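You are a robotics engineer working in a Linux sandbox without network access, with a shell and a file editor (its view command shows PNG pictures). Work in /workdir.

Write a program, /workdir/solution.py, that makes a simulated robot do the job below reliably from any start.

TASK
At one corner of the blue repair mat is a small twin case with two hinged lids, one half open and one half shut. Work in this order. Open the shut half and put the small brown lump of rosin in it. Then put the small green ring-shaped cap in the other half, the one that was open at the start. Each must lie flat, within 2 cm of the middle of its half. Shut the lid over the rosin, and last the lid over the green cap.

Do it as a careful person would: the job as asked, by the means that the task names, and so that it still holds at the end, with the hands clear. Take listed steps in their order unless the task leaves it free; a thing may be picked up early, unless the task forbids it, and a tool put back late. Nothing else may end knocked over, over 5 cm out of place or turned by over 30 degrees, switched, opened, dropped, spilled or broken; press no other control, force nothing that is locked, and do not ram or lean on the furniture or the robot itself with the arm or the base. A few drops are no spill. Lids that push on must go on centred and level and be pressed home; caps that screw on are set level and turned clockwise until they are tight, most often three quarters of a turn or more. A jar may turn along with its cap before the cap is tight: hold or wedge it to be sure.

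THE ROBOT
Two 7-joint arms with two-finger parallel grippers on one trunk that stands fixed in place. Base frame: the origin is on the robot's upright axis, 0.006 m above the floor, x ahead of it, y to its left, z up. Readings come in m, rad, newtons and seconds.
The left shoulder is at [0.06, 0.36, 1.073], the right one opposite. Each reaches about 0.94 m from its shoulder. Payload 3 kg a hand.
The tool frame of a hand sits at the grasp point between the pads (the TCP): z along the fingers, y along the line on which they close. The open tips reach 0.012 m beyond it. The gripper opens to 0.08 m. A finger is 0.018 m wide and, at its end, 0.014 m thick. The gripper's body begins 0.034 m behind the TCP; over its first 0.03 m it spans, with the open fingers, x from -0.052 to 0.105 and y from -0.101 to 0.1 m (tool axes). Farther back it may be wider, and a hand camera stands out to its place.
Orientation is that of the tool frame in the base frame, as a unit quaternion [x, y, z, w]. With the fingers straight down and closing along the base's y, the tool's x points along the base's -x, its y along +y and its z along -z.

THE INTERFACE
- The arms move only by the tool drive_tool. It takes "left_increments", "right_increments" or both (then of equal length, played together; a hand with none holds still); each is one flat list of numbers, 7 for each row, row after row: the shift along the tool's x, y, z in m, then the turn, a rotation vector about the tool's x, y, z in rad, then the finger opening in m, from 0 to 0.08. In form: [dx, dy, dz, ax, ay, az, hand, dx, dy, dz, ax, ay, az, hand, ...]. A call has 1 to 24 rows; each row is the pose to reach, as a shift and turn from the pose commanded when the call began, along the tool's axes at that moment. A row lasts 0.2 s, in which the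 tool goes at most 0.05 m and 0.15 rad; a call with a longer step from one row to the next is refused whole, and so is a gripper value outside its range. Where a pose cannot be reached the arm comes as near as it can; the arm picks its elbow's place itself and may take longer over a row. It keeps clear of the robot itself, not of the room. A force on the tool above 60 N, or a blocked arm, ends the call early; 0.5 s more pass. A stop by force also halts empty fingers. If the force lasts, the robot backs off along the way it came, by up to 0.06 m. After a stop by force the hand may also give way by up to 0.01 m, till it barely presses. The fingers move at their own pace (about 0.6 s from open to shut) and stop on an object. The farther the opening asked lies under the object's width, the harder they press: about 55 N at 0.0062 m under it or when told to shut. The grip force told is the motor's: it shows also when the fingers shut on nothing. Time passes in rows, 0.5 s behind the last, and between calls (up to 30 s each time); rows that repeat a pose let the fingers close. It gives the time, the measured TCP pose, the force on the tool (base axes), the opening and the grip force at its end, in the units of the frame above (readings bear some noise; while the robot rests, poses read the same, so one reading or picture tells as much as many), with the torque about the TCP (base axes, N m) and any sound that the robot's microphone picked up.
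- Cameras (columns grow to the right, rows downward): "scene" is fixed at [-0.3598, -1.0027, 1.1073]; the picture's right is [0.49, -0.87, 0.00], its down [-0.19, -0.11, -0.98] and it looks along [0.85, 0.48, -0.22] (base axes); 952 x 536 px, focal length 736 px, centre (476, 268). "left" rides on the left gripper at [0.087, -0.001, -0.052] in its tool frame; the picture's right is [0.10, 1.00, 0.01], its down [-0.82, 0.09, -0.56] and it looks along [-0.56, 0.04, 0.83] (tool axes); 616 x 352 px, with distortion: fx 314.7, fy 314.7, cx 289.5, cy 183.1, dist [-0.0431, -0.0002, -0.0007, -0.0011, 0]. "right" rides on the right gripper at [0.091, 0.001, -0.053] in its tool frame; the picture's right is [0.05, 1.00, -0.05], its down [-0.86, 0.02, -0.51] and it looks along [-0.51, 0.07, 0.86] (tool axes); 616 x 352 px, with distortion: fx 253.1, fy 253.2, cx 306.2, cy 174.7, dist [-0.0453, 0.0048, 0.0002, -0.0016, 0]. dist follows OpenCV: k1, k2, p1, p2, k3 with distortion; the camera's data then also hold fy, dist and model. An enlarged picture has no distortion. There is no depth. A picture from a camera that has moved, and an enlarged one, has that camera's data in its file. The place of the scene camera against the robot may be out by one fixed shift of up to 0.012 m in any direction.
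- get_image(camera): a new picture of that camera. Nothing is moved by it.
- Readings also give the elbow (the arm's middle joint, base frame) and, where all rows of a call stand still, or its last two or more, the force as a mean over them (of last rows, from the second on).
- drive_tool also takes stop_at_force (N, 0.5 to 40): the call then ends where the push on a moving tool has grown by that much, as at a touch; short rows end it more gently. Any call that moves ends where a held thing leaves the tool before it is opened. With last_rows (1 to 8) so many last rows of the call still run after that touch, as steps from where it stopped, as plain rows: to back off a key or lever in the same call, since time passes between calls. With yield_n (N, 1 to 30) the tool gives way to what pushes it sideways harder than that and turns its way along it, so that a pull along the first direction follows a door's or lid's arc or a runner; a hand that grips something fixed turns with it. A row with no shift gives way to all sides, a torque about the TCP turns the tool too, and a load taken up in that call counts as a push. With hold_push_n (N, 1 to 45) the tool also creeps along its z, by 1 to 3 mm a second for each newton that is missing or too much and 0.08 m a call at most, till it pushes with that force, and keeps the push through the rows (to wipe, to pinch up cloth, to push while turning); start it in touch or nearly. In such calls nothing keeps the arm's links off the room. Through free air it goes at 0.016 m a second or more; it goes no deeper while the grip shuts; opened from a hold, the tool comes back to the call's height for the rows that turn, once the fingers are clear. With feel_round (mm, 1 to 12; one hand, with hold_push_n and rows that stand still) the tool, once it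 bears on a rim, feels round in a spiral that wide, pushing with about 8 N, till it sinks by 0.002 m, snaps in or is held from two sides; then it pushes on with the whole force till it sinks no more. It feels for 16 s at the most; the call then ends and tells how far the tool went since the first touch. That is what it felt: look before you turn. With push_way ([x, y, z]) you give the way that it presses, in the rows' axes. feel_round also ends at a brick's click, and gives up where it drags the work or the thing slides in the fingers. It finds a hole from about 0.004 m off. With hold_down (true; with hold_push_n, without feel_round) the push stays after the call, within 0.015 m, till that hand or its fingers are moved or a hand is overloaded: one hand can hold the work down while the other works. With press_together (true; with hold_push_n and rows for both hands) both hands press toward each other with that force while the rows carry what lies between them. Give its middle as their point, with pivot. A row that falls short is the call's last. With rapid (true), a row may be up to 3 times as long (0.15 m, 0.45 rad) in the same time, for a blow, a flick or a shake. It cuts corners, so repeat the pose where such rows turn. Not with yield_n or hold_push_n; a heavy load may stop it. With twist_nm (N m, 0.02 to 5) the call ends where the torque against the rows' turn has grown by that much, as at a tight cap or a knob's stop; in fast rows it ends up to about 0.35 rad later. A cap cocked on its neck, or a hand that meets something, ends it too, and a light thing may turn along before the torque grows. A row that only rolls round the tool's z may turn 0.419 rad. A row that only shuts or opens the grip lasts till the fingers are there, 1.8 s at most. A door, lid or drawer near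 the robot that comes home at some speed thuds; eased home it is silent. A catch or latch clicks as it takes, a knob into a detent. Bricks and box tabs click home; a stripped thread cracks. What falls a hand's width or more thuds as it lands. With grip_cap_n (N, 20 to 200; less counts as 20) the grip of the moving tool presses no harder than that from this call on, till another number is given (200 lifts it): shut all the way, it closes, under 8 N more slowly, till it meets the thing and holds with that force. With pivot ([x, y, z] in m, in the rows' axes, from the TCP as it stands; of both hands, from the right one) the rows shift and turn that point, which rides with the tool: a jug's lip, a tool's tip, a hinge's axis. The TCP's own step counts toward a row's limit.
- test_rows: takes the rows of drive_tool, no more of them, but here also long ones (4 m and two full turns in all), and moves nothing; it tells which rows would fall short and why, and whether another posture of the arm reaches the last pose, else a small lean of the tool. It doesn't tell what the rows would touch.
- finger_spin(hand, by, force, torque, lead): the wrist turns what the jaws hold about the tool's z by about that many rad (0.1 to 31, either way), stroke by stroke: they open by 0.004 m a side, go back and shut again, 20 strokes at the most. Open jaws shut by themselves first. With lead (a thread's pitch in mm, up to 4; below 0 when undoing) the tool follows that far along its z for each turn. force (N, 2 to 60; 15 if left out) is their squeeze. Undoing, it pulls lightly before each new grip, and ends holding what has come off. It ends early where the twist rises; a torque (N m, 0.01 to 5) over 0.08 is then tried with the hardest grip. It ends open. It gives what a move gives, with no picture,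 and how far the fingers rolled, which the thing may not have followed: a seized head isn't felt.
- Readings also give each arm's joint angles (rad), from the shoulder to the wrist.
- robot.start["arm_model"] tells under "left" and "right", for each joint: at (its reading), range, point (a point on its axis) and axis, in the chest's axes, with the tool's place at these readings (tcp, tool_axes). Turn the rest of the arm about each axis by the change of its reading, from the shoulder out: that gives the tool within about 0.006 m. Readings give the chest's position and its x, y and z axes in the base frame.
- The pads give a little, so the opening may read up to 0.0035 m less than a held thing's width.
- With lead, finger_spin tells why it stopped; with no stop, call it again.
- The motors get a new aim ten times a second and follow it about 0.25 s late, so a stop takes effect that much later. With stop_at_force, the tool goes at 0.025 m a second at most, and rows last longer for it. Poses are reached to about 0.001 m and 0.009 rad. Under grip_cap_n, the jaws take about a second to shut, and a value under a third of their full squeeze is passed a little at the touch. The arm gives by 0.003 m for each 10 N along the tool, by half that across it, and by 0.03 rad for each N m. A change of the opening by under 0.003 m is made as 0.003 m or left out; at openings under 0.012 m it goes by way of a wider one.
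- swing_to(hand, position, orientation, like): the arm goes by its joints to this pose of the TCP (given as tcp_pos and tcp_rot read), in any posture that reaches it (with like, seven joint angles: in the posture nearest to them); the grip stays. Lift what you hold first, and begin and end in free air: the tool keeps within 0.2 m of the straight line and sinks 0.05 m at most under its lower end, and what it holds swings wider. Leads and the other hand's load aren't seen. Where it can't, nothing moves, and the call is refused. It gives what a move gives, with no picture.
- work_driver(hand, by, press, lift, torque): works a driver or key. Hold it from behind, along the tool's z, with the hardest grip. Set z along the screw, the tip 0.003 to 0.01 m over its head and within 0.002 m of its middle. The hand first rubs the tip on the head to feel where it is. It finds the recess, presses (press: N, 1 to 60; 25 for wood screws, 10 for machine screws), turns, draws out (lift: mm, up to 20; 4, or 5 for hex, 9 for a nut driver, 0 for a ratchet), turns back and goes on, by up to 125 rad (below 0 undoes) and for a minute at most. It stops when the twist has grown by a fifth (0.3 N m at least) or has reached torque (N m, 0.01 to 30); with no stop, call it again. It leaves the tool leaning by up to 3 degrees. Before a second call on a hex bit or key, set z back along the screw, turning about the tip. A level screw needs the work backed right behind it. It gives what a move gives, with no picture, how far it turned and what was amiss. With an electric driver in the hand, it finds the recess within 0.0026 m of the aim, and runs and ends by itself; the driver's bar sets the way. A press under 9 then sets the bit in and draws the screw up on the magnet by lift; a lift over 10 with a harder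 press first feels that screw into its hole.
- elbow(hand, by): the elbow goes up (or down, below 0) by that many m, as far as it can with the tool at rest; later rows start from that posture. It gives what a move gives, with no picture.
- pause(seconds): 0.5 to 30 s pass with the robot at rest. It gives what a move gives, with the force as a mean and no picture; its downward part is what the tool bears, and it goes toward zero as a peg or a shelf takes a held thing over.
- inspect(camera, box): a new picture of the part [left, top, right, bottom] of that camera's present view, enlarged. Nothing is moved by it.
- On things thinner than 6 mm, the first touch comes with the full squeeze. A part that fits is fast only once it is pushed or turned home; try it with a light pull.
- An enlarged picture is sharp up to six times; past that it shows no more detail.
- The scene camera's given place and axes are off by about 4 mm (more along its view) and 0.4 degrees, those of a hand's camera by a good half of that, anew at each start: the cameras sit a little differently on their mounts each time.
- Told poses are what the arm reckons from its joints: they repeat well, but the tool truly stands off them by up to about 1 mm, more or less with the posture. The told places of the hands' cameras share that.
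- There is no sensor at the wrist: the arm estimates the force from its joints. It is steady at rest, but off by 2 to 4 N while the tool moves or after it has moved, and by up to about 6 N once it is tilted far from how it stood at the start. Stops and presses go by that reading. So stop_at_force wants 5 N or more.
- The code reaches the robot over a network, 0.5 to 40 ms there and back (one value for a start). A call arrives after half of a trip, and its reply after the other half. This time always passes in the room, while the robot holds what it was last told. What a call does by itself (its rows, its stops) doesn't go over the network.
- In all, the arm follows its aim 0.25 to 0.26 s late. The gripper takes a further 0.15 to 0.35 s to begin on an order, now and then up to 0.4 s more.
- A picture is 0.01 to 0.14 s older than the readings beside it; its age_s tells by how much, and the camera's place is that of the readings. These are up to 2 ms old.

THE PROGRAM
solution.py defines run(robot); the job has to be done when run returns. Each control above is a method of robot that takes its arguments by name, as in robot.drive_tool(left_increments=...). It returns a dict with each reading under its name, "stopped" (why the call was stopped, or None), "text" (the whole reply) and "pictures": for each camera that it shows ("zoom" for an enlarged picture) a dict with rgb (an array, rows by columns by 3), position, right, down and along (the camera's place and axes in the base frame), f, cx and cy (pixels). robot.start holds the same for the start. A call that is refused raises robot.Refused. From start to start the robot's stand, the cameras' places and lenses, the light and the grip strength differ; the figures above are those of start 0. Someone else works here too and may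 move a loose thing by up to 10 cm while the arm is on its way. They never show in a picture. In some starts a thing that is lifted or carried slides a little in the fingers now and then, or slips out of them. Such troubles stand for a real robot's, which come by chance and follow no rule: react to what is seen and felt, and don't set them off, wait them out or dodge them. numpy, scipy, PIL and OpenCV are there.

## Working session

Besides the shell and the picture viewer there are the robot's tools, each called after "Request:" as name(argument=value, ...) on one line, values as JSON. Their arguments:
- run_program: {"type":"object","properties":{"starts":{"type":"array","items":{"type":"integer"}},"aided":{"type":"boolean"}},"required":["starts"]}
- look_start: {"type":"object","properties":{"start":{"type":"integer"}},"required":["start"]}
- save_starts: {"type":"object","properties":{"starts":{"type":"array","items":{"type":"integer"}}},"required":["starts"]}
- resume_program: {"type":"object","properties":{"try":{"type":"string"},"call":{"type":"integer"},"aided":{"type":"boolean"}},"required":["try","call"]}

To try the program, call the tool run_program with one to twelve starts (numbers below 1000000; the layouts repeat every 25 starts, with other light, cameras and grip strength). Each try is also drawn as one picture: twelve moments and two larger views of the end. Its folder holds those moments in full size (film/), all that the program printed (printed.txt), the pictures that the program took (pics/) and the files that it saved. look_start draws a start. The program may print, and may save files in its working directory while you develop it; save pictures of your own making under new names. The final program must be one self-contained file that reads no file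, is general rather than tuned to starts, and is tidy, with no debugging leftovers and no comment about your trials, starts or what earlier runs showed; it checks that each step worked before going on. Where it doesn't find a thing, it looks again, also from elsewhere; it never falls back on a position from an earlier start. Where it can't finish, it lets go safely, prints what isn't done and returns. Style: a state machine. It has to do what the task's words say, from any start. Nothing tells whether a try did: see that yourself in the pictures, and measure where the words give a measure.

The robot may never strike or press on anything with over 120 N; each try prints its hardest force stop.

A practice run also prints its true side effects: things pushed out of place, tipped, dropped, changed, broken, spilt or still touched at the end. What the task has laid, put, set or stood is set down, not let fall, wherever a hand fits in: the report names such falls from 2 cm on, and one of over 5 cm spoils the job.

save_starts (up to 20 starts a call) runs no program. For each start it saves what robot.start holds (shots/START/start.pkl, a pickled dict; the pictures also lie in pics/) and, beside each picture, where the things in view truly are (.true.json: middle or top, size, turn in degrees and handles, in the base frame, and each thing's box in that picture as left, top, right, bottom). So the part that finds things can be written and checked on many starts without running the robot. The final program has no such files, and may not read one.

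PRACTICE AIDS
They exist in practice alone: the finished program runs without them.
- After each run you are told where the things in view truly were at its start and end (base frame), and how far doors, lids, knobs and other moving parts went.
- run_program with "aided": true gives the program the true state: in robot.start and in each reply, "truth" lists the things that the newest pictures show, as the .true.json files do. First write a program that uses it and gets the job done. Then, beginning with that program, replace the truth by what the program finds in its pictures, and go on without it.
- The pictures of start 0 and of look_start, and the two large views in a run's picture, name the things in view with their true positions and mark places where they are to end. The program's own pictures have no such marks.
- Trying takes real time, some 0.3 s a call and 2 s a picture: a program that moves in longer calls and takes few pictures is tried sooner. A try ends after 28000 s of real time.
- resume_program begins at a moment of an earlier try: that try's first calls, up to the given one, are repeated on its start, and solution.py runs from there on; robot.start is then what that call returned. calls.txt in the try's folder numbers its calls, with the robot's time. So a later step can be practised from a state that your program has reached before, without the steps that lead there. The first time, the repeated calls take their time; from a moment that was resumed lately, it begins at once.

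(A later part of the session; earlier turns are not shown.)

```bash
cd /workdir && cat src/c_fit.py src/d_arm.py
```

```text
def edge(start, end, z):
    """Rows of point and direction along an edge that has a bright top face on its left."""
    start, end = np.append(start, z), np.append(end, z)
    length = np.linalg.norm(end - start)
    along = (end - start) / length
    points = start + np.arange(4 * MM, length - 3 * MM, 2.5 * MM)[:, None] * along
    return np.hstack([points, np.tile(along, (len(points), 1))])


def outline(x0, x1, y0, y1, z, hole=False):
    corners = [(x0, y0), (x1, y0), (x1, y1), (x0, y1)][::-1 if hole else 1]
    return np.vstack([edge(corners[i - 1], corners[i], z) for i in range(4)])


def rim(x0, x1, y0, y1, z):
    return np.vstack([outline(x0, x1, y0, y1, z), outline(x0 + WALL, x1 - WALL, y0 + WALL, y1 - WALL, z, True)])


def case_edges(lid_angles):
    """The edges of the case, of the trays before it and of the mat round it."""
    parts = [rim(*tray, TRAY_Z) for tray in TRAYS]
    for half, angle in lid_angles.items():
        if angle < 1:
            parts.append(outline(-LID_LENGTH, 0.0, half.right, half.left, LID_Z))
        elif angle < 25:
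            parts.append(edge([0.0, half.right], [0.0, half.left], LID_Z))
        elif angle > 80:
            parts.append(rim(BOX_FRONT, BOX_BACK, half.right, half.left, RIM_Z))
    nook = MAT_OUTLINE[-2]
    parts.append(edge(MAT_OUTLINE[0], MAT_OUTLINE[0] - mm(90, 0), FLOOR_Z))
    parts.append(edge(nook - mm(0, 40), nook, FLOOR_Z))
    return np.vstack(parts)


def edge_strength(view, pixels_per_mm):
    """The picture's gradient of blue, levelled so that strong edges do not outvote weak ones."""
    blue = np.maximum(view.rgb @ np.array([-0.5, 0.5, 0.5], np.float32), 0)
    blue = cv2.GaussianBlur(np.log(blue + 25), (0, 0), 0.3 * pixels_per_mm)
    gradient = np.stack(np.gradient(blue)[::-1], -1) * pixels_per_mm
    return (gradient / (np.linalg.norm(gradient, axis=-1, keepdims=True) + 0.13)).astype(np.float32)


def edges_in_picture(view, frame, edges):
    """Pixels and normals of the edges in the picture, and which of them it covers."""
    points, directions = edges[..., :3], edges[..., 3:]
    pixels, covered = view.project(frame.to_base(points))
    along = view.project(frame.to_base(points + directions * MM))[0] - pixels
    across = along[..., ::-1] * [1, -1]
    return pixels, across / (np.linalg.norm(across, axis=-1, keepdims=True) + 1e-9), covered


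def slide_edges(view, frame, edges, strength, scale, doubt):
    """The frame, within doubt of the given one, whose edges lie best on those of the picture."""
    reach = int(doubt * scale)
    padded = cv2.copyMakeBorder(strength, reach, reach + 1, reach, reach + 1, cv2.BORDER_CONSTANT)
    middle = frame.to_base(CASE_MIDDLE)
    ray = unit(middle - view.position)
    best_score, best = -np.inf, frame
    for depth, yaw in itertools.product(np.arange(-doubt, doubt + MM, 2 * MM), (-0.015, 0.0, 0.015)):
        trial = Frame(*(frame.origin + ray * depth), frame.yaw + yaw)
        pixels, across, covered = edges_in_picture(view, trial, edges)
        score = np.zeros((2 * reach + 1, 2 * reach + 1), np.float32)
        for (column, row), (nx, ny) in zip(np.rint(pixels[covered]).astype(int), across[covered].tolist()):
            window = padded[row:row + 2 * reach + 1, column:column + 2 * reach + 1]
            score += window[..., 0] * nx + window[..., 1] * ny
        _, peak, _, place = cv2.minMaxLoc(score)
        if peak > best_score:
            distance = (middle + ray * depth - view.position) @ view.axes[:, 2]
            shift = view.axes[:, :2] @ ((np.array(place) - reach) * distance / view.focal)
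            best_score, best = peak, Frame(*(trial.origin + shift), trial.yaw)
    return best


class EdgeMatch:
    """The places in one picture at which the edges of the case are seen."""

    def __init__(self, view, frame, edges, doubt):
        self.view = view
        scale = view.scale_at(frame.to_base(CASE_MIDDLE))
        strength = edge_strength(view, scale * MM)
        frame = slide_edges(view, frame, edges, strength, scale, doubt)
        for window in mm(1.4, 0.9, 0.6):
            pixels, across, covered = edges_in_picture(view, frame, edges)
            offsets = np.linspace(-window, window, 41) * scale
            probes = pixels[:, None] + offsets[None, :, None] * across[:, None]
            profile = np.sum(sample(strength, probes) * across[:, None], -1)
            peak = profile.argmax(1)
            found = covered & (profile.max(1) > 0.25) & (peak > 0) & (peak < 40)
            self.points, self.across = edges[found, :3], across[found]
            self.pixels = probes[np.arange(len(peak)), peak][found]
            self.share = found.sum() / len(edges)
            if self.share < 0.1:
                break
            step = least_squares(lambda s, f=frame: self.errors(f.moved(*s), np.zeros(6)), np.zeros(4),
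                                 loss="soft_l1", f_scale=0.5, x_scale=MM).x
            frame = frame.moved(*step)
        self.frame = frame

    def at_height(self, height):
        """The case frame that fits this picture, given the height of the rim."""
        rise = height - self.frame.origin[2]
        fit = least_squares(lambda s: self.errors(self.frame.moved(s[0], s[1], rise, s[2]), np.zeros(6)),
                            np.zeros(3), loss="soft_l1", f_scale=0.5, x_scale=MM)
        return self.frame.moved(fit.x[0], fit.x[1], rise, fit.x[2])

    def errors(self, frame, mount):
        pixels, _ = self.view.remounted(mount).project(frame.to_base(self.points))
        return np.sum((pixels - self.pixels) * self.across, 1)


def fit_case(matches, height=None):
    """The case frame and the camera's offset on its bracket that explain several pictures."""
    frame = matches[0].frame
    spread = np.array([0.003, 0.003, 0.004, 0.005, 0.005, 0.005])

    def errors(x):
        moved = frame.moved(*x[:4])
        felt = 0.0 if height is None else (moved.origin[2] - height) / (0.01 * MM)
        seen = np.concatenate([match.errors(moved, x[4:]) for match in matches])
        return np.concatenate([seen / (1 + (seen / 0.5) ** 2) ** 0.25, 2 * x[4:] / spread, [felt]])

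    x = least_squares(errors, np.zeros(10), x_scale=MM).x
    return frame.moved(*x[:4]), x[4:]


def lid_point(radius, degrees, y, above=0.0):
    """A point on a lid that stands open by so many degrees, in the case frame."""
    return HINGE + turn([0.0, np.radians(degrees), 0.0]) @ ([-radius, y, above] - HINGE)


def lid_angle(view, frame, half):
    """How many degrees a lid stands open; None where it is not made out.

    At the right angle its outline shows, its face is plain blue, and so much of the rim is
    seen as it leaves free. Angles at which the camera would see it edge on tell nothing.
    """
    frame = frame.moved(*HINGE)
    camera = frame.from_base(view.position)
    angles = np.arange(0.0, 112.0, 0.5)
    angles = angles[np.abs(angles - np.degrees(np.arctan2(camera[2], -camera[0]))) > 7]
    hinged = np.array([turn([0.0, np.radians(angle), 0.0]).T for angle in angles])
    strength = edge_strength(view, view.scale_at(frame.to_base(half.middle)) * MM)

    def contrast(edges):
        pixels, across, covered = edges_in_picture(view, frame, edges)
        return covered * np.sum(sample(strength, pixels) * across, -1)

    border = outline(-LID_LENGTH, 0.0, half.right, half.left, LID_Z - HINGE[2])
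    border = border[(border[:, 0] < -12 * MM) & (np.abs(border[:, 1] - half.middle[1]) > TAB_RADIUS)]
    outlined = contrast((border.reshape(-1, 3) @ hinged).reshape(len(angles), -1, 6))
    outlined[angles > 20] = np.abs(outlined[angles > 20])

    face = level_grid(np.linspace(2 * MM - LID_LENGTH, -3 * MM, 30), np.linspace(half.right + 2 * MM, half.left - 2 * MM, 30), MM)
    pixels, _ = view.project(frame.to_base(face.reshape(-1, 3) @ hinged))
    marred = np.sum(sample(strength, pixels) ** 2, -1) + sample(np.float32(~is_blue(view.rgb)), pixels)

    mouth = outline(BOX_FRONT + WALL, BOX_BACK - WALL, half.right + WALL, half.left - WALL, RIM_Z - HINGE[2], hole=True)
    points, eye = mouth[:, :3] @ hinged.transpose(0, 2, 1), (hinged @ camera)[:, None]
    x, y, _ = np.moveaxis(points + (eye - points) * points[..., 2:] / (points - eye)[..., 2:], -1, 0)
    hidden = (eye[..., 2] > 0) & (x > -LID_LENGTH) & (y > half.right) & (y < half.left)

    score = outlined.mean(1) - marred.mean(1) + np.mean(~hidden * (contrast(mouth[None]) - 0.2), 1)
    return angles[score.argmax()] if score.max() > 0.36 else None


class Item(NamedTuple):
    """A thing to put away: its range of hue (0 to 180), its rough size and its half."""
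    name: str
    hues: tuple
    has_lookalikes: bool
    length: float
    width: float
    height: float
    half: Half


ROSIN = Item("rosin", (0, 37), True, *mm(16.4, 12.2, 6.2), WIDE)
CAP = Item("green cap", (38, 84), False, *mm(15.0, 15.0, 4.0), NARROW)


class Sighting(NamedTuple):
    """Where an item lies in the case frame, with the points of other things near it."""
    centre: np.ndarray
    heading: float
    misfit: float
    clutter: np.ndarray


def blobs_of(mask):
    """The outlines of a mask's patches, but for those that its edge cuts off."""
    mask = cv2.morphologyEx(mask.astype(np.uint8), cv2.MORPH_OPEN, np.ones((3, 3), np.uint8))
    contours, tree = cv2.findContours(mask, cv2.RETR_CCOMP, cv2.CHAIN_APPROX_SIMPLE)
    return [contour for i, contour in enumerate(contours)
            if tree[0, i, 3] < 0 and contour.min() > 0 and np.all(contour + 1 < mask.shape[::-1])]


def dull_patches(rgb):
    """Masks of the places that are darker and greyer than the wood round them, cut at edges."""
    colour, wood = np.log(rgb + np.float32(10)), np.float32(is_wood(rgb))
    shade = colour @ np.float32([-0.5, -1.5, 1.0])
    dullness = shade - cv2.blur(wood * shade, (121, 121)) / (cv2.blur(wood, (121, 121)) + 1e-6)
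    on_wood = cv2.blur(wood, (61, 61)) > 0.5
    contrast = np.hypot(*np.gradient(cv2.GaussianBlur(shade, (0, 0), 0.6)))
    return [on_wood & (dullness > least) & (contrast < most) for least in (0.05, 0.15) for most in (0.02, 0.035, 0.06)]


def find_item(view, frame, item, low, high):
    """The patches between two corners on the bench that are like the item, the likeliest first.

    A place counts where the item's colour shows both near its foot and near its top, which
    gives its true outline from any slant. On wood, the rosin stands out by being duller.
    """
    step = 0.5 * MM
    grid = level_grid(np.arange(low[0], high[0], step), np.arange(low[1], high[1], step), FLOOR_Z + item.height / 2)
    smooth = cv2.GaussianBlur(view.rgb, (0, 0), 0.7)
    tint = 255
    for rise in (-0.3, 0.3, 0.0):
        rgb, covered = view.sample(smooth, frame.to_base(grid + UP * rise * item.height))
        hue, saturation, value = cv2.split(cv2.cvtColor(rgb, cv2.COLOR_RGB2HSV))
        tint = np.minimum(tint, saturation * (covered & (hue >= item.hues[0]) & (hue <= item.hues[1]) & (value > 15)))
    blue, wood = is_blue(rgb), is_wood(rgb)
    disc = cv2.getStructuringElement(cv2.MORPH_ELLIPSE, (7, 7))
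    blobs = [(blob, 0.0) for level in (12, 35, 70) for blob in blobs_of(tint > level)]
    blobs += [(blob, 1.3 * MM) for patches in dull_patches(rgb) for blob in blobs_of(patches & (tint > 12))]
    sightings = []
    for contour, cut_away in blobs:
        area, hull = cv2.contourArea(contour), cv2.convexHull(contour)
        if not 0.25 < area * step ** 2 / (item.length * item.width) < 1.8:
            continue
        blob = cv2.fillConvexPoly(np.zeros_like(value), hull, 1)
        points = grid[blob > 0]
        centre = points.mean(0)
        variances, directions = np.linalg.eigh(np.cov(points[:, :2].T))
        wider, longer = np.log((4 * np.sqrt(variances) + cut_away) / [item.width, item.length])
        ragged = 1 - area / cv2.contourArea(hull)
        misfit = 0.7 * abs(longer + wider) + 1.5 * abs(longer - wider) + 3 * ragged
        near = cv2.dilate(blob, disc, iterations=2) > 0
        if item.has_lookalikes:
            core = rgb[blob > 0][np.linalg.norm(points - centre, axis=1) < 0.3 * item.length]
            mottled = max(0.0, np.log(core + 10.0).std(0).max() - 0.12)
            ring = (cv2.dilate(blob, disc, iterations=4) > 0) & ~near
            misfit += 1.5 * mottled + 0.5 * (1 - blue[ring].mean()) - 0.4 * wood[ring].mean()
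        clutter = grid[covered & ~blue & ~wood & ~near][::4]
        clutter = clutter[np.linalg.norm(clutter - centre, axis=1) < 0.045]
        heading = np.degrees(np.arctan2(directions[1, 1], directions[0, 1]))
        sightings.append(Sighting(centre, heading, misfit, clutter))
    distinct = []
    for seen in sorted(sightings, key=lambda seen: seen.misfit):
        if seen.misfit < 1.5 and all(np.linalg.norm(seen.centre - other.centre) > 8 * MM for other in distinct):
            distinct.append(seen)
    return distinct

# ---------------------------------------------------------------- planning

TIP = 12 * MM
FINGER_HALF_WIDTH = 9 * MM
FINGER_THICKNESS = 14 * MM
ROW_STEP, ROW_TURN, MAX_ROWS = 0.04, 0.13, 24
LEAST_ELBOW_BEND = 0.74
WANTED_ROOM, LEAST_ROOM = 20 * MM, 2 * MM

# Keep-out boxes round the mat in the case frame: low corner, high corner, room wanted.
TALL_THINGS = np.array([
    mm(-310, 113, -800, 600, 135, 1500, 20),     # glass pane
    mm(-274, 78, -800, -222, 135, 1500, 20),     # near post
    mm(138, 66, -10, 190, 135, 1500, 20),        # far post
    mm(-222, 78, -10, -129, 120, 160, 15),       # bottle
    mm(-215, 70, -10, -136, 120, 160, 15),       # its belly
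    mm(-205, 70, -10, -145, 120, 185, 20),       # its cap
    mm(-90, -800, -10, 300, -305, 125, 20),      # laptop and flux bottle
    mm(110, -800, -10, 330, -340, 340, 20),      # laptop screen
])
BENCH = mm(-310, -1200, -800, 600, 135, 4, 8)


class Trouble(Exception):
    """A step cannot be done."""


class Pose(NamedTuple):
    position: np.ndarray
    axes: np.ndarray

    def raised(self, height):
        return Pose(self.position + UP * height, self.axes)

    def turned_about(self, point, rotvec):
        rotation = turn(rotvec)
        return Pose(point + rotation @ (self.position - point), rotation @ self.axes)


def attitude(yaw, ahead=0.0, aside=0.0):
    """Tool axes with the fingers down, turned by yaw, then pointed along x and y (degrees)."""
    return turn(np.radians([aside, -ahead, 0.0])) @ turn(UP * np.radians(yaw)) @ np.diag([-1.0, 1.0, -1.0])


def between(start, end, step=ROW_STEP, angle=ROW_TURN):
    """Evenly spaced poses after start, up to end."""
    shift, spin = end.position - start.position, rotvec_of(start.axes.T @ end.axes)
    count = int(max(1, np.ceil(np.linalg.norm(shift) / step), np.ceil(np.linalg.norm(spin) / angle)))
    return [Pose(start.position + shift * k, start.axes @ turn(spin * k)) for k in np.arange(1, count + 1) / count]


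def through(start, poses, step=ROW_STEP, angle=ROW_TURN):
    return [pose for a, b in zip([start, *poses], poses) for pose in between(a, b, step, angle)]


def lid_boxes(half, degrees):
    """Keep-out lines along an open lid's upper edge and tab."""
    middle = half.middle[1]
    lines = [(LID_LENGTH, half.right, half.left), (LID_LENGTH + 4.5 * MM, middle - 3 * MM, middle + 3 * MM)]
    return np.array([[*lid_point(radius, degrees, y0), *lid_point(radius, degrees, y1), 4 * MM]
                     for radius, y0, y1 in lines])


def hand_balls(inward, camera_position, camera_along):
    """Balls (x, y, z, radius) in the tool frame that fill the hand; the last two are the fingers."""
    balls = [(x, y, -40, 6) for x in (-13, -4, 4, 13) for y in np.linspace(-96, 96, 31)]
    balls += [(x, y, z, 20) for x, z in ((-6, -62), (6, -62), (-12, -84), (12, -84)) for y in np.linspace(-84, 84, 7)]
    balls += [(-40, y, z, 14) for y in (-8, 8) for z in (-62, -84)]
    balls += [(0, 0, z, 50) for z in (-135, -175, -215, -250)]
    balls += [(-42, -42 * inward, -128, 32), (0, 92 * inward, -105, 15), (58, 0, -84, 14)]
    balls += [(*(camera_position / MM - 14 * camera_along), 22), (0, -30, -12, 28), (0, 30, -12, 28)]
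    return np.array(balls) * MM


class Chain:
    """Kinematics and bulk of one arm."""

    def __init__(self, start, side, eye):
        model = start["arm_model"][side]
        chest, axes = np.array(start["chest position"]), np.array(start["chest axes"])
        self.zero = np.array(model["at"])
        self.low, self.high = np.array(model["range"]).T + [[0.06], [-0.06]]
        self.low[3] = LEAST_ELBOW_BEND
        self.points = chest + np.array(model["point"]) @ axes
        self.axes = np.array([unit(axis) for axis in np.array(model["axis"]) @ axes])
        self.tool = Pose(chest + np.array(model["tcp"]) @ axes,
                         Rotation.from_matrix((np.array(model["tool_axes"]) @ axes).T).as_matrix())
        self.inward = 1 if side == "right" else -1
        self.hand = hand_balls(self.inward, eye.position, eye.axes[:, 2])

    def place(self, joints):
        """The tool's pose, and a point and the direction of each joint's axis."""
        rotation, shift = np.eye(3), np.zeros(3)
        points, axes = np.empty((7, 3)), np.empty((7, 3))
        for i, angle in enumerate(joints - self.zero):
            points[i], axes[i] = rotation @ self.points[i] + shift, rotation @ self.axes[i]
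            rotation = rotation @ turn(self.axes[i] * angle)
            shift = points[i] - rotation @ self.points[i]
        return Pose(rotation @ self.tool.position + shift, rotation @ self.tool.axes), points, axes

    def follow(self, joints, goal):
        """The nearest joint angles that give a nearby pose; None where it is out of reach."""
        low, high = np.minimum(self.low, joints - 0.02), np.maximum(self.high, joints + 0.02)
        for _ in range(6):
            pose, points, axes = self.place(joints)
            error = np.append(goal.position - pose.position, cv2.Rodrigues(goal.axes @ pose.axes.T)[0])
            if np.abs(error).max() < 3e-4:
                return joints if np.all((joints > low) & (joints < high)) else None
            jacobian = np.hstack([np.cross(axes, pose.position - points), axes]).T
            joints = joints + jacobian.T @ np.linalg.solve(jacobian @ jacobian.T + 1e-6 * np.eye(6), error)
        return None

    def swivelled(self, joints):
        """Postures that hold the tool where it is, with the elbow swung to either side."""
        pose, postures = self.place(joints)[0], [joints]
        for nudge in (-0.12, 0.12):
            posture = joints
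            for _ in range(5):
                posture = self.follow(posture + nudge * np.array([-0.7, 0, 1, 0, -0.7, 0, 0]), pose)
                if posture is None:
                    break
                postures.append(posture)
        return postures

    def balls(self, joints):
        pose, points, axes = self.place(joints)
        shoulder, elbow, wrist = points[0], points[3], points[4]
        upper, bulge = unit(points[2] - shoulder), axes[5] * self.inward
        back = axes[4] * np.sign(axes[4] @ (elbow - wrist))
        arm = [(shoulder + upper * d, 0.065) for d in (0.1, 0.18, 0.26)]
        arm += [(elbow + axes[3] * d, 0.068) for d in (-0.045, 0.045)]
        arm += [(wrist + back * d + bulge * b, radius) for d, b, radius in (
            (0, 0, 0.058), (0, 0.08, 0.058), (0.06, 0.085, 0.045), (0.12, 0.075, 0.04),
            (0.18, 0.04, 0.058), (0.24, 0, 0.062), (0.31, 0, 0.062))]
        hand = np.column_stack([pose.position + self.hand[:, :3] @ pose.axes.T, self.hand[:, 3]])
        return np.vstack([[[*centre, radius] for centre, radius in arm], hand])


def room_left(balls, frame, boxes):
    """For each box, its distance from the arm. The fingers count for the tall things only."""
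    centres = frame.from_base(balls[:, :3])[:, None]
    outside = np.maximum(np.maximum(boxes[:, :3] - centres, centres - boxes[:, 3:6]), 0.0)
    room = np.linalg.norm(outside, axis=2) - balls[:, 3:]
    room[-2:, len(TALL_THINGS):] = np.inf
    return room.min(axis=0)


def gap_between(balls, others):
    distance = np.linalg.norm(balls[:, None, :3] - others[:, :3], axis=2)
    return np.min(distance - balls[:, 3:] - others[:, 3])


# ---------------------------------------------------------------- moving

class Arm:
    """One arm: its newest readings, the pose and opening it was last told, and its moves."""

    def __init__(self, robot, side):
        self.robot, self.side = robot, side
        self.clicked = False
        self.read(robot.start)
        self.aim, self.opening = self.pose, self.width
        self.start_view = View(robot.start["pictures"][side])
        self.eye = Pose((self.start_view.position - self.pose.position) @ self.pose.axes,
                        self.pose.axes.T @ self.start_view.axes)
        self.chain = Chain(robot.start, side, self.eye)

    def read(self, reply):
        side = self.side
        self.pose = Pose(np.array(reply[side + "_tcp_pos"]), Rotation.from_quat(reply[side + "_tcp_rot"]).as_matrix())
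        self.joints = np.array(reply[side + "_joint angles"])
        self.force = np.array(reply[side + "_ft_force"])
        self.torque = np.array(reply[side + "_ft_torque"])
        self.width = reply[side + "_gripper_width"]
        self.clicked |= "click" in reply["text"]

    def play(self, poses, opening=None, **options):
        """Drives through the poses, one a row. Returns why it stopped early, or None."""
        if opening is not None:
            self.opening = opening
        for first in range(0, len(poses), MAX_ROWS):
            part, (origin, axes) = poses[first:first + MAX_ROWS], self.aim
            rows = [[*((pose.position - origin) @ axes), *rotvec_of(axes.T @ pose.axes), np.clip(self.opening, 0, 0.08)]
                    for pose in part]
            reply = self.robot.drive_tool(**{self.side + "_increments": np.ravel(rows).tolist()}, **options)
            self.read(reply)
            if reply["stopped"]:
                self.aim = self.pose
                return reply["stopped"]
            self.aim = part[-1]
        return None

    def move(self, *poses, step=ROW_STEP, angle=ROW_TURN, rest=0, **options):
        rows = through(self.aim, poses, step, angle)
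        return self.play(rows + rows[-1:] * rest, **options)

    def travel(self, *poses, **options):
        """A move that begins in free air, where the arm stands as it was told."""
        self.aim = self.pose
        return self.move(*poses, **options)

    def take_posture(self, joints):
        """Swings the elbow round to the given joint angles, if the robot allows it."""
        if np.abs(joints - self.joints).max() > 0.1:
            try:
                self.read(self.robot.swing_to(hand=self.side, position=self.pose.position.tolist(), like=joints.tolist(),
                                              orientation=Rotation.from_matrix(self.pose.axes).as_quat().tolist()))
            except self.robot.Refused:
                return
            self.aim = self.pose

    def set_fingers(self, opening, **options):
        return self.play([self.aim], opening, **options)

    def look(self, points=None):
        """A picture from the hand's camera, enlarged to the part that holds the given points."""
        if points is None:
            return View(self.robot.get_image(camera=self.side)["pictures"][self.side])
        view = copy.copy(self.start_view)
        view.position = self.pose.position + self.pose.axes @ self.eye.position
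        view.axes = self.pose.axes @ self.eye.axes
        pixels = np.clip(view.project(points)[0], 0, view.size)
        size = view.size * np.clip(np.max(np.ptp(pixels, axis=0) / view.size), 1 / 6, 0.95)
        corner = np.clip((pixels.min(0) + pixels.max(0) - size) / 2, 0, view.size - size)
        box = [int(value) for value in (*corner, *(corner + size))]
        return View(self.robot.inspect(camera=self.side, box=box)["pictures"]["zoom"])

    def rehearse(self, poses, frame, lids=(), joints=None):
        """How far a path eats into the room wanted round things, and the joints at its end.

        The first is infinite where the path is out of reach or would touch something.
        """
        joints = self.joints if joints is None else joints
        boxes = np.vstack([TALL_THINGS, BENCH, *lids])
        at_start = room_left(self.chain.balls(joints), frame, boxes)
        least, wanted = np.minimum(LEAST_ROOM, at_start - MM), np.minimum(boxes[:, 6], at_start)
        worst = 0.0
        for pose in through(self.chain.place(joints)[0], poses, 0.03, 0.2):
            joints = self.chain.follow(joints, pose)
            if joints is None:
                return np.inf, None
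            room = room_left(self.chain.balls(joints), frame, boxes)
            if np.any(room < least):
                return np.inf, None
            wanted = np.clip(room, wanted, boxes[:, 6])
            worst = max(worst, np.max(wanted - room))
        return worst, joints
```

```bash
cd /workdir && sed -n 1,420p src/e_job.py
```

```text
# ---------------------------------------------------------------- the job

LEANS = [(ahead, aside) for ahead in range(0, 29, 4) for aside in range(0, 33, 4) if np.hypot(ahead, aside) < 37]
TRAVEL_Z = 64 * MM
CARRY_Z = 7.5 * MM
FREE_SPOT = mm(-115, -72)
GENTLE_GRIP, FULL_GRIP = 20, 200
TOUCH_FORCE, PRESS_LIMIT = 6, 52
AJAR, LOW, STEEP, UPRIGHT, WIDE_OPEN = 5.0, 30.0, 60.0, 94.0, 106.0

# The hand as a lever: its opening, and the two fingertip edges that bear, in the tool frame.
LEVER_OPENING = 45 * MM
TOE, HEEL = mm(-8.6, -22.5, 11.6), mm(0, 36.5, 11.6)
HOLD_DOWN_FORCE, SIDE_FORCE = 42, 20
MOST_WIND_UP = 5.2
GIVE_PER_NEWTON = mm(0.15, 0.2, 0.35)

# Where the hand's camera stands, and the hand's yaw in degrees, for each kind of look.
SURVEY = ((mm(-110, -100, 175), 45), (mm(-20, -100, 135), 105), (mm(-135, -35, 135), 0))
CASE_VIEWS = ((mm(-20, -105, 140), 100), (mm(-110, -90, 150), 50), (mm(-60, -120, 135), 80))
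SEARCH_VIEWS = ((mm(-170, -160, 190), 90), (mm(-70, -150, 175), 90), (mm(-170, -280, 220), 90),
                (mm(-260, -110, 200), 20))


class Grasp(NamedTuple):
    """A way to take an item: the offset is along the tool's x, lowest is the fingertips' limit."""
    pose: Pose
    yaw: float
    opening: float
    offset: float
    lowest: float


def tip_extent(axes, opening, direction):
    """How far the two fingertips' end faces reach from their middle along a direction."""
    along = np.abs(np.asarray(direction, float) @ axes)
    return FINGER_HALF_WIDTH * along[0] + (opening / 2 + FINGER_THICKNESS) * along[1]


def box_corners(low, high):
    return np.array(list(itertools.product(*zip(low, high))))


def lies_in_place(item, seen):
    """Whether an item lies near the middle of its half, too far from the walls to lean on one."""
    offset = np.abs(seen.centre - item.half.middle)[:2]
    return np.linalg.norm(offset) < 17 * MM and np.all(offset < (item.half.inside - item.length) / 2 + 1.5 * MM)


class Job:
    """The state machine. Each state does one step, checks it and returns the next state."""

    def __init__(self, robot):
        self.robot = robot
        self.arms = [Arm(robot, "right"), Arm(robot, "left")]
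        self.arm = None
        self.frame = None
        self.mount = np.zeros(6)
        self.matches = []
        self.angles = {WIDE: 0.0, NARROW: 100.0}
        self.item, self.half = ROSIN, WIDE
        self.sighting = None
        self.grasp = None
        self.missed_yaws = []
        self.visits = collections.Counter()
        self.to_do = ["open the shut half", "put the rosin in", "put the green cap in",
                      "shut the wide half", "shut the narrow half"]

    def run(self):
        state = self.find_bench
        try:
            while state:
                state = state()
        except (Trouble, self.robot.Refused) as trouble:
            print("Stopped:", trouble)
            self.give_up()
        print("Not done: " + "; ".join(self.to_do) if self.to_do else "Done.")

    def attempt(self, what, limit):
        """Counts the tries at one step from 0 and gives up at the limit."""
        self.visits[what] += 1
        if self.visits[what] > limit:
            raise Trouble("could not " + what)
        return self.visits[what] - 1

    def tick_off(self, step):
        if step in self.to_do:
            self.to_do.remove(step)

    # -- poses and paths

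    def tips_at(self, point, axes, opening=0.0):
        """The pose that centres the fingertips over a point, with their lowest edge at its height."""
        middle = np.asarray(point) + UP * tip_extent(axes, opening, UP)
        return Pose(self.frame.to_base(middle - TIP * axes[:, 2]), self.frame.axes @ axes)

    def tips(self):
        """The point that the fingertips are centred over, at the height of their lowest edge."""
        position, axes = self.arm.pose
        return self.frame.from_base(position + TIP * axes[:, 2]) - UP * tip_extent(axes, self.arm.width, UP)

    def place_of(self, tool_point):
        """Where a point of the hand is in the case frame."""
        return self.frame.from_base(self.arm.pose.position + self.arm.pose.axes @ tool_point)

    def left_tip_height(self):
        """The height in the base frame of the pad's lower edge on the hand's +y side."""
        position, axes = self.arm.pose
        return position[2] + axes[2] @ [0.0, self.arm.width / 2, TIP] - 6 * MM * abs(axes[2, 0])

    def at_height(self, pose, height):
        """The pose raised, where need be, so that the open fingertips are at least that high."""
        lowest = self.frame.from_base(pose.position + TIP * pose.axes[:, 2])[2] - tip_extent(pose.axes, 0.08, UP)
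        return pose.raised(max(0.0, height - lowest))

    def over_to(self, pose):
        """A path to a pose that passes above the open lids."""
        return [self.at_height(self.arm.pose, TRAVEL_Z), self.at_height(pose, TRAVEL_Z), pose]

    def choose(self, options, what):
        """The best of the options (cost, path, ...) that can be driven, without its cost."""
        lids = [lid_boxes(half, angle) for half, angle in self.angles.items() if angle > 30]
        best_cost, best = np.inf, None
        for cost, *option in sorted(options, key=lambda option: option[0]):
            if cost >= best_cost:
                break
            cost += 0.5 * self.arm.rehearse(option[0], self.frame, lids)[0] / MM
            if cost < best_cost:
                best_cost, best = cost, option
        if best is None:
            raise Trouble("no clear way to " + what)
        return best

    def drive(self, path, **options):
        """Drives a path through free air and checks that the hand arrived."""
        stopped = self.arm.travel(*path, **options)
        if stopped or np.linalg.norm(self.arm.pose.position - path[-1].position) > 8 * MM:
            raise Trouble(f"the hand did not get where it should ({stopped})")

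    def lower(self, depth, **options):
        """Goes down slowly till the hand bears on something. Returns why it stopped, or None."""
        return self.arm.move(self.arm.aim.raised(-depth), step=1.2 * MM, stop_at_force=TOUCH_FORCE, **options)

    def touch_down(self, lowest):
        """Brings the fingertips just above what lies under them, but not below a height."""
        if self.lower(self.tips()[2] - lowest):
            self.arm.move(self.arm.aim.raised(0.8 * MM))

    # -- looking

    def look(self, low, high):
        return self.arm.look(self.frame.to_base(box_corners(low, high))).remounted(self.mount)

    def go_to_view(self, camera, yaw):
        """Brings the hand's camera to a place, with the open fingers at the edge of its picture."""
        options = []
        for turned, (ahead, aside) in itertools.product((0, 15, 30, -15), LEANS):
            axes = self.frame.axes @ attitude(yaw + turned, ahead, aside)
            pose = self.at_height(Pose(self.frame.to_base(camera) - axes @ self.arm.eye.position, axes), TRAVEL_Z)
            options.append((0.3 * ahead + 0.8 * aside + 0.1 * abs(turned), self.over_to(pose)))
        self.drive(self.choose(options, "a place to look from")[0], opening=0.08, rest=1)

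    def match_case(self, doubt, mount):
        view = self.arm.look(self.frame.to_base(box_corners(mm(-90, -64, 0), mm(4, 60, 0))))
        return EdgeMatch(view.remounted(mount), self.frame, case_edges(self.angles), doubt)

    def look_at_case(self):
        """Looks at the case from the side, follows a shift of the mat and measures both lids."""
        for camera, yaw in CASE_VIEWS:
            self.go_to_view(camera, yaw)
            match = self.match_case(12 * MM, self.mount)
            if match.share > 0.35:
                frame = match.at_height(self.frame.origin[2])
                view = self.look(mm(-55, -62, 0), mm(20, 52, 45))
                angles = {half: lid_angle(view, frame, half) for half in self.angles}
                if None not in angles.values():
                    self.frame, self.angles = frame, angles
                    return
        raise Trouble("the case and its lids are not made out")

    def look_near(self, centre, reach, misfit=0.75):
        """Looks closely at a small part of the bench. Returns the item's sighting, or None."""
        low, high = centre - [reach, reach, 0], centre + [reach, reach, 0]
        return next((seen for seen in find_item(self.look(low, high), self.frame, self.item, low, high)
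                     if seen.misfit < misfit), None)

    # -- states: getting ready

    def find_bench(self):
        tries = self.attempt("find the blue mat", 4)
        pictures = self.robot.start["pictures"]
        if tries:
            for arm in self.arms:
                arm.travel(arm.pose.raised(0.04).turned_about(arm.pose.position, UP * 0.25 * tries * (-1) ** tries))
            pictures = {name: self.robot.get_image(camera=name)["pictures"][name] for name in pictures}
        self.frame = find_mat([View(picture) for picture in pictures.values()])
        return self.choose_arm if self.frame else self.find_bench

    def awkwardness(self, arm, joints):
        """How much the hand has to lean, and the arm to crowd things, to work from a posture."""
        def cost(point, axes):
            return arm.rehearse([self.tips_at(point, axes)], self.frame, joints=joints)[0] / MM

        return (min(lean + cost(mm(-45, 10, 30), attitude(90, lean / 2, lean)) for lean in range(0, 33, 8))
                + min(lean + cost(mm(-42, -27, 10), attitude(0, lean)) for lean in range(0, 25, 6)))

    def choose_arm(self):
        """Takes the arm and posture that suit the case best and moves the other arm away."""
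        station = self.tips_at(mm(-110, -90, 110), attitude(30))
        gate = self.tips_at(mm(-330, -120, 280), attitude(15))
        plans = []
        for arm in self.arms:
            level = Pose(np.append(station.position[:2], arm.pose.position[2]), station.axes)
            routes = [(*arm.rehearse(path, self.frame), path) for path in ([station], [level, station], [gate, station])]
            crowding, arrival, path = min(routes, key=lambda route: route[0] / MM + len(route[2]))
            if arrival is not None:
                plans += [(crowding / MM + self.awkwardness(arm, joints) + 6 * np.linalg.norm(joints - arrival),
                           arm, path, joints) for joints in arm.chain.swivelled(arrival)]
        cost, arm, path, joints = min(plans, key=lambda plan: plan[0], default=(np.inf,) * 4)
        if cost == np.inf:
            raise Trouble("neither arm reaches the case")
        postures = [arm.rehearse([self.tips_at(point, attitude(60))], self.frame, joints=joints)[1]
                    for point in mm([-250, -70, 100], [-250, -190, 100], [-80, -190, 100], [-60, -20, 100])]
        busy = np.vstack([arm.chain.balls(q) for q in [arm.joints, joints, *postures] if q is not None])
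        self.park(next(other for other in self.arms if other is not arm), busy)
        self.arm = arm
        self.drive(path)
        arm.take_posture(joints)
        return self.survey_case

    def park(self, idle, busy):
        plans = []
        for back, out, up in itertools.product((0, 0.04, 0.12), (0, 0.1, 0.2, 0.3), (0, 0.1)):
            behind = Pose(idle.pose.position + [-back, 0, up], idle.pose.axes)
            path = [behind, Pose(behind.position + [0, -out * idle.chain.inward, 0], behind.axes)]
            crowding, joints = idle.rehearse(path, self.frame)
            if joints is not None:
                gap = min(gap_between(idle.chain.balls(joints), busy), 0.08)
                plans.append((2 * crowding - gap + 0.05 * (back + out + up), path))
        if plans:
            idle.travel(*min(plans, key=lambda plan: plan[0])[1])

    def survey_case(self):
        """Measures the case from three sides, which also tells how the camera sits on the hand."""
        tries = self.attempt("make out the case", 3)
        self.matches = []
        for camera, yaw in SURVEY:
            self.go_to_view(camera + UP * 0.02 * tries, yaw)
            match = self.match_case(0.024 + 0.01 * tries, np.zeros(6))
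            if match.share > 0.4:
                self.matches.append(match)
                self.frame = match.frame
        if len(self.matches) < 2:
            views = [self.arm.look(), View(self.robot.get_image(camera="scene")["pictures"]["scene"])]
            self.frame = find_mat(views) or self.frame
            return self.survey_case
        self.frame, self.mount = fit_case(self.matches)
        return self.pry_catch

    # -- states: opening

    def pry_catch(self):
        """Picks a way to free the lid from its catch, which is stronger than the mat is heavy."""
        tries = self.attempt("free the lid from its catch", 7)
        return self.lever_catch if tries % 3 else self.pinch_catch

    def pinch_catch(self):
        """Frees the lid by the grip.

        The hand leans, so that one pad takes the lid's edge and the other the wall of the box
        below the opposite edge. Leaning on lifts the one and holds the other down.
        """
        arm, span = self.arm, WIDE.left - WIDE.right
        opening = span + 6 * MM
        point = np.array([-40 * MM, WIDE.middle[1], 7 * MM])
        options = [(ahead, self.over_to(self.tips_at(point, attitude(0, ahead, 3.5), opening)))
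                   for ahead in range(0, 25, 2)]
        path, = self.choose(options, "the shut lid")
        self.drive(path, opening=opening)
        arm.travel(path[-1].raised(-5 * MM))
        if not self.lower(14 * MM):
            return self.survey_case
        rim_height = self.left_tip_height()
        if self.matches:
            self.frame, self.mount = fit_case(self.matches, rim_height)
            self.matches = []
        arm.move(arm.aim.raised(-MM), opening=span - 13 * MM, grip_cap_n=FULL_GRIP, rest=4)
        gripped = arm.aim
        fulcrum = self.frame.to_base([point[0], WIDE.right, -3 * MM])
        for degrees in range(1, 14):
            lean = self.frame.axes[:, 0] * np.radians(degrees)
            stopped = arm.move(gripped.turned_about(fulcrum, lean).raised(-0.6 * MM * degrees))
            if stopped or arm.width < span - 4 * MM or self.left_tip_height() > rim_height + 3 * MM:
                break
        arm.set_fingers(opening + 4 * MM)
        arm.move(arm.aim.raised(20 * MM))
        self.angles[WIDE] = AJAR
        return self.check_opening

    def lever_catch(self):
        """Frees the lid by the wrist, for a catch that is too stiff for the grip.

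        One fingertip, the heel, holds the mat down. The wrist twists the other, the toe,
        against the lid's side and tips it up. Wind-up is how far the wrist lags its aim.
        """
        arm, axes = self.arm, turn(UP * np.radians(-4)) @ attitude(90, 6.5)
        above, near, seated = (Pose(self.frame.to_base(toe - axes @ TOE), self.frame.axes @ axes)
                               for toe in mm([-43.5, -61, 12], [-43.5, -61, 6], [-43.5, -56, 0.5]))
        try:
            path, = self.choose([(0, [*self.over_to(above), near, seated])], "lever the lid")
        except Trouble:
            return self.pry_catch
        self.drive(path[:3], opening=LEVER_OPENING)
        arm.travel(near, rest=2)
        unloaded = arm.force
        touched = self.lower(12 * MM)
        rise = self.place_of(HEEL)[2] - FLOOR_Z

        def bear_on(side_force, tip, twist):
            miss = (arm.force - unloaded) @ self.frame.axes - [0, -side_force, HOLD_DOWN_FORCE]
            shift = self.frame.axes @ (GIVE_PER_NEWTON * miss * 20 / max(20, np.linalg.norm(miss)))
            spin = turn(self.frame.axes @ np.radians([0, -tip, twist]))
            return arm.move(Pose(arm.aim.position + shift, spin @ arm.aim.axes), step=2.5 * MM)

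        def wind_up():
            return np.degrees(rotvec_of(arm.pose.axes @ arm.aim.axes.T) @ self.frame.axes[:, 1])

        seating = ((5, 0.6, 0), (12, 0.7, 0.6), (SIDE_FORCE, 0.5, 1), (SIDE_FORCE, 0.3, 1), (SIDE_FORCE, 0, 1))
        if (touched and abs(rise) < 2.5 * MM and not arm.move(seated.raised(rise), step=1.5 * MM)
                and not any(bear_on(*step) for step in seating)):
            at_rest, twist = wind_up(), 0.0
            for _ in range(16):
                load = wind_up() - at_rest
                more = max(0.0, 0.8 * (load + 0.8) - twist)
                twist += more
                if load > MOST_WIND_UP or bear_on(SIDE_FORCE, 0.8, more) or self.place_of(TOE)[2] > rise + 3.2 * MM:
                    break
        arm.move(arm.pose, step=3 * MM, angle=0.03)
        clear = Pose(arm.pose.position + self.frame.axes @ mm(0, -4, 2), arm.pose.axes)
        arm.travel(clear, step=3 * MM)
        arm.travel(clear.raised(20 * MM))
        self.angles[WIDE] = AJAR
        return self.check_opening

    def check_opening(self):
        self.look_at_case()
        if self.angles[WIDE] < AJAR / 2:
            return self.pry_catch
        if self.angles[WIDE] < STEEP - 13:
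            return self.lift_lid
        if min(self.angles.values()) < UPRIGHT:
            return self.push_lid_open
        self.tick_off("open the shut half")
        return self.search_item

    def lift_lid(self):
        """Pinches the free lid by its front corners and turns with it as far as the arm allows."""
        self.attempt("lift the lid", 10)
        arm, span, start = self.arm, WIDE.left - WIDE.right, self.angles[WIDE]
        corner = lid_point(LID_LENGTH - 5 * MM, start, WIDE.middle[1], LID_Z / 2)
        hinge = self.frame.to_base(HINGE)
        options = []
        for ahead, end, slip in itertools.product(range(0, 45, 3), np.arange(STEEP, start + 5, -3), (0.0, 0.8)):
            axes = attitude(0, ahead)
            x, y, z = corner + axes @ mm(-4, 0, 6) - UP * tip_extent(axes, 0.0, UP)
            pinch = self.tips_at([x, y, max(z, RIM_Z + MM)], axes)
            swings = np.radians(np.linspace(0, end - start, 2 + int((end - start) / 4)))[:, None] * self.frame.axes[:, 1]
            arc = [pinch.turned_about(self.frame.to_base(corner), -slip * swing).turned_about(hinge, swing)
                   for swing in swings]
            options.append((STEEP - end + 0.1 * abs(2 * ahead + start - end) + 100 * slip,
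                            self.over_to(pinch.raised(10 * MM)) + arc, end))
        path, end = self.choose(options, "swing the lid")
        self.drive(path[:3], opening=span + 10 * MM)
        arm.travel(path[3], step=2 * MM, stop_at_force=TOUCH_FORCE)
        arm.set_fingers(span - 5 * MM, grip_cap_n=GENTLE_GRIP)
        if abs(arm.width - span) < 3 * MM:
            arm.move(*path[4:], stop_at_force=15)
            self.angles[WIDE] = end
        arm.set_fingers(span + 10 * MM)
        return self.check_opening

    def push_lid_open(self):
        """Pushes the less open lid back with shut fingers."""
        self.attempt("push the lid open", 5)
        half = min(self.angles, key=self.angles.get)
        y, start = half.middle[1] - 10 * MM, self.angles[half]
        before = lid_point(LID_LENGTH + 5 * MM, min(start, 90), y)[0] - 4 * MM
        options = []
        for yaw, lean in itertools.product((90, 0), [lean for lean in LEANS if start + lean[0] >= STEEP]):
            axes = attitude(yaw, *lean)
            reach, rise = tip_extent(axes, 0.0, [1, 0, 0]), 2 * tip_extent(axes, 0.0, UP)
            end = lid_point(32 * MM, WIDE_OPEN, y) - [reach, 0, rise / 2]
            first = self.tips_at([before - reach, y, end[2]], axes)
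            options.append((0.4 * np.hypot(*lean), self.over_to(first) + [self.tips_at(end, axes)]))
        path, = self.choose(options, "push the lid open")
        self.drive(path[:3], opening=0.0)
        self.arm.travel(path[3], step=3 * MM, stop_at_force=8)
        self.arm.travel(Pose(self.arm.pose.position - 8 * MM * self.frame.axes[:, 0], path[3].axes))
        self.angles[half] = WIDE_OPEN
        return self.check_opening

    # -- states: putting an item away

    def search_item(self):
        tries = self.attempt("find the " + self.item.name, 12)
        self.go_to_view(*SEARCH_VIEWS[tries % len(SEARCH_VIEWS)])
        view = self.arm.look().remounted(self.mount)
        closer = []
        for guess in find_item(view, self.frame, self.item, mm(-330, -260), mm(60, 70))[:8]:
            if not any(seen.misfit < 0.4 for seen in closer):
                closer += filter(None, [self.look_near(guess.centre, 0.022, 0.55 if tries < 6 else 0.75)])
        self.sighting = min(closer, key=lambda seen: seen.misfit, default=None)
        return self.measure_item if self.sighting else self.search_item

    def measure_item(self):
        """Takes a close look from nearly straight above, where the item's height hardly matters."""
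        x, y, _ = self.sighting.centre
        self.go_to_view([x, min(y - 50 * MM, -110 * MM), 155 * MM], 90)
        self.sighting = self.look_near(self.sighting.centre, 0.04)
```

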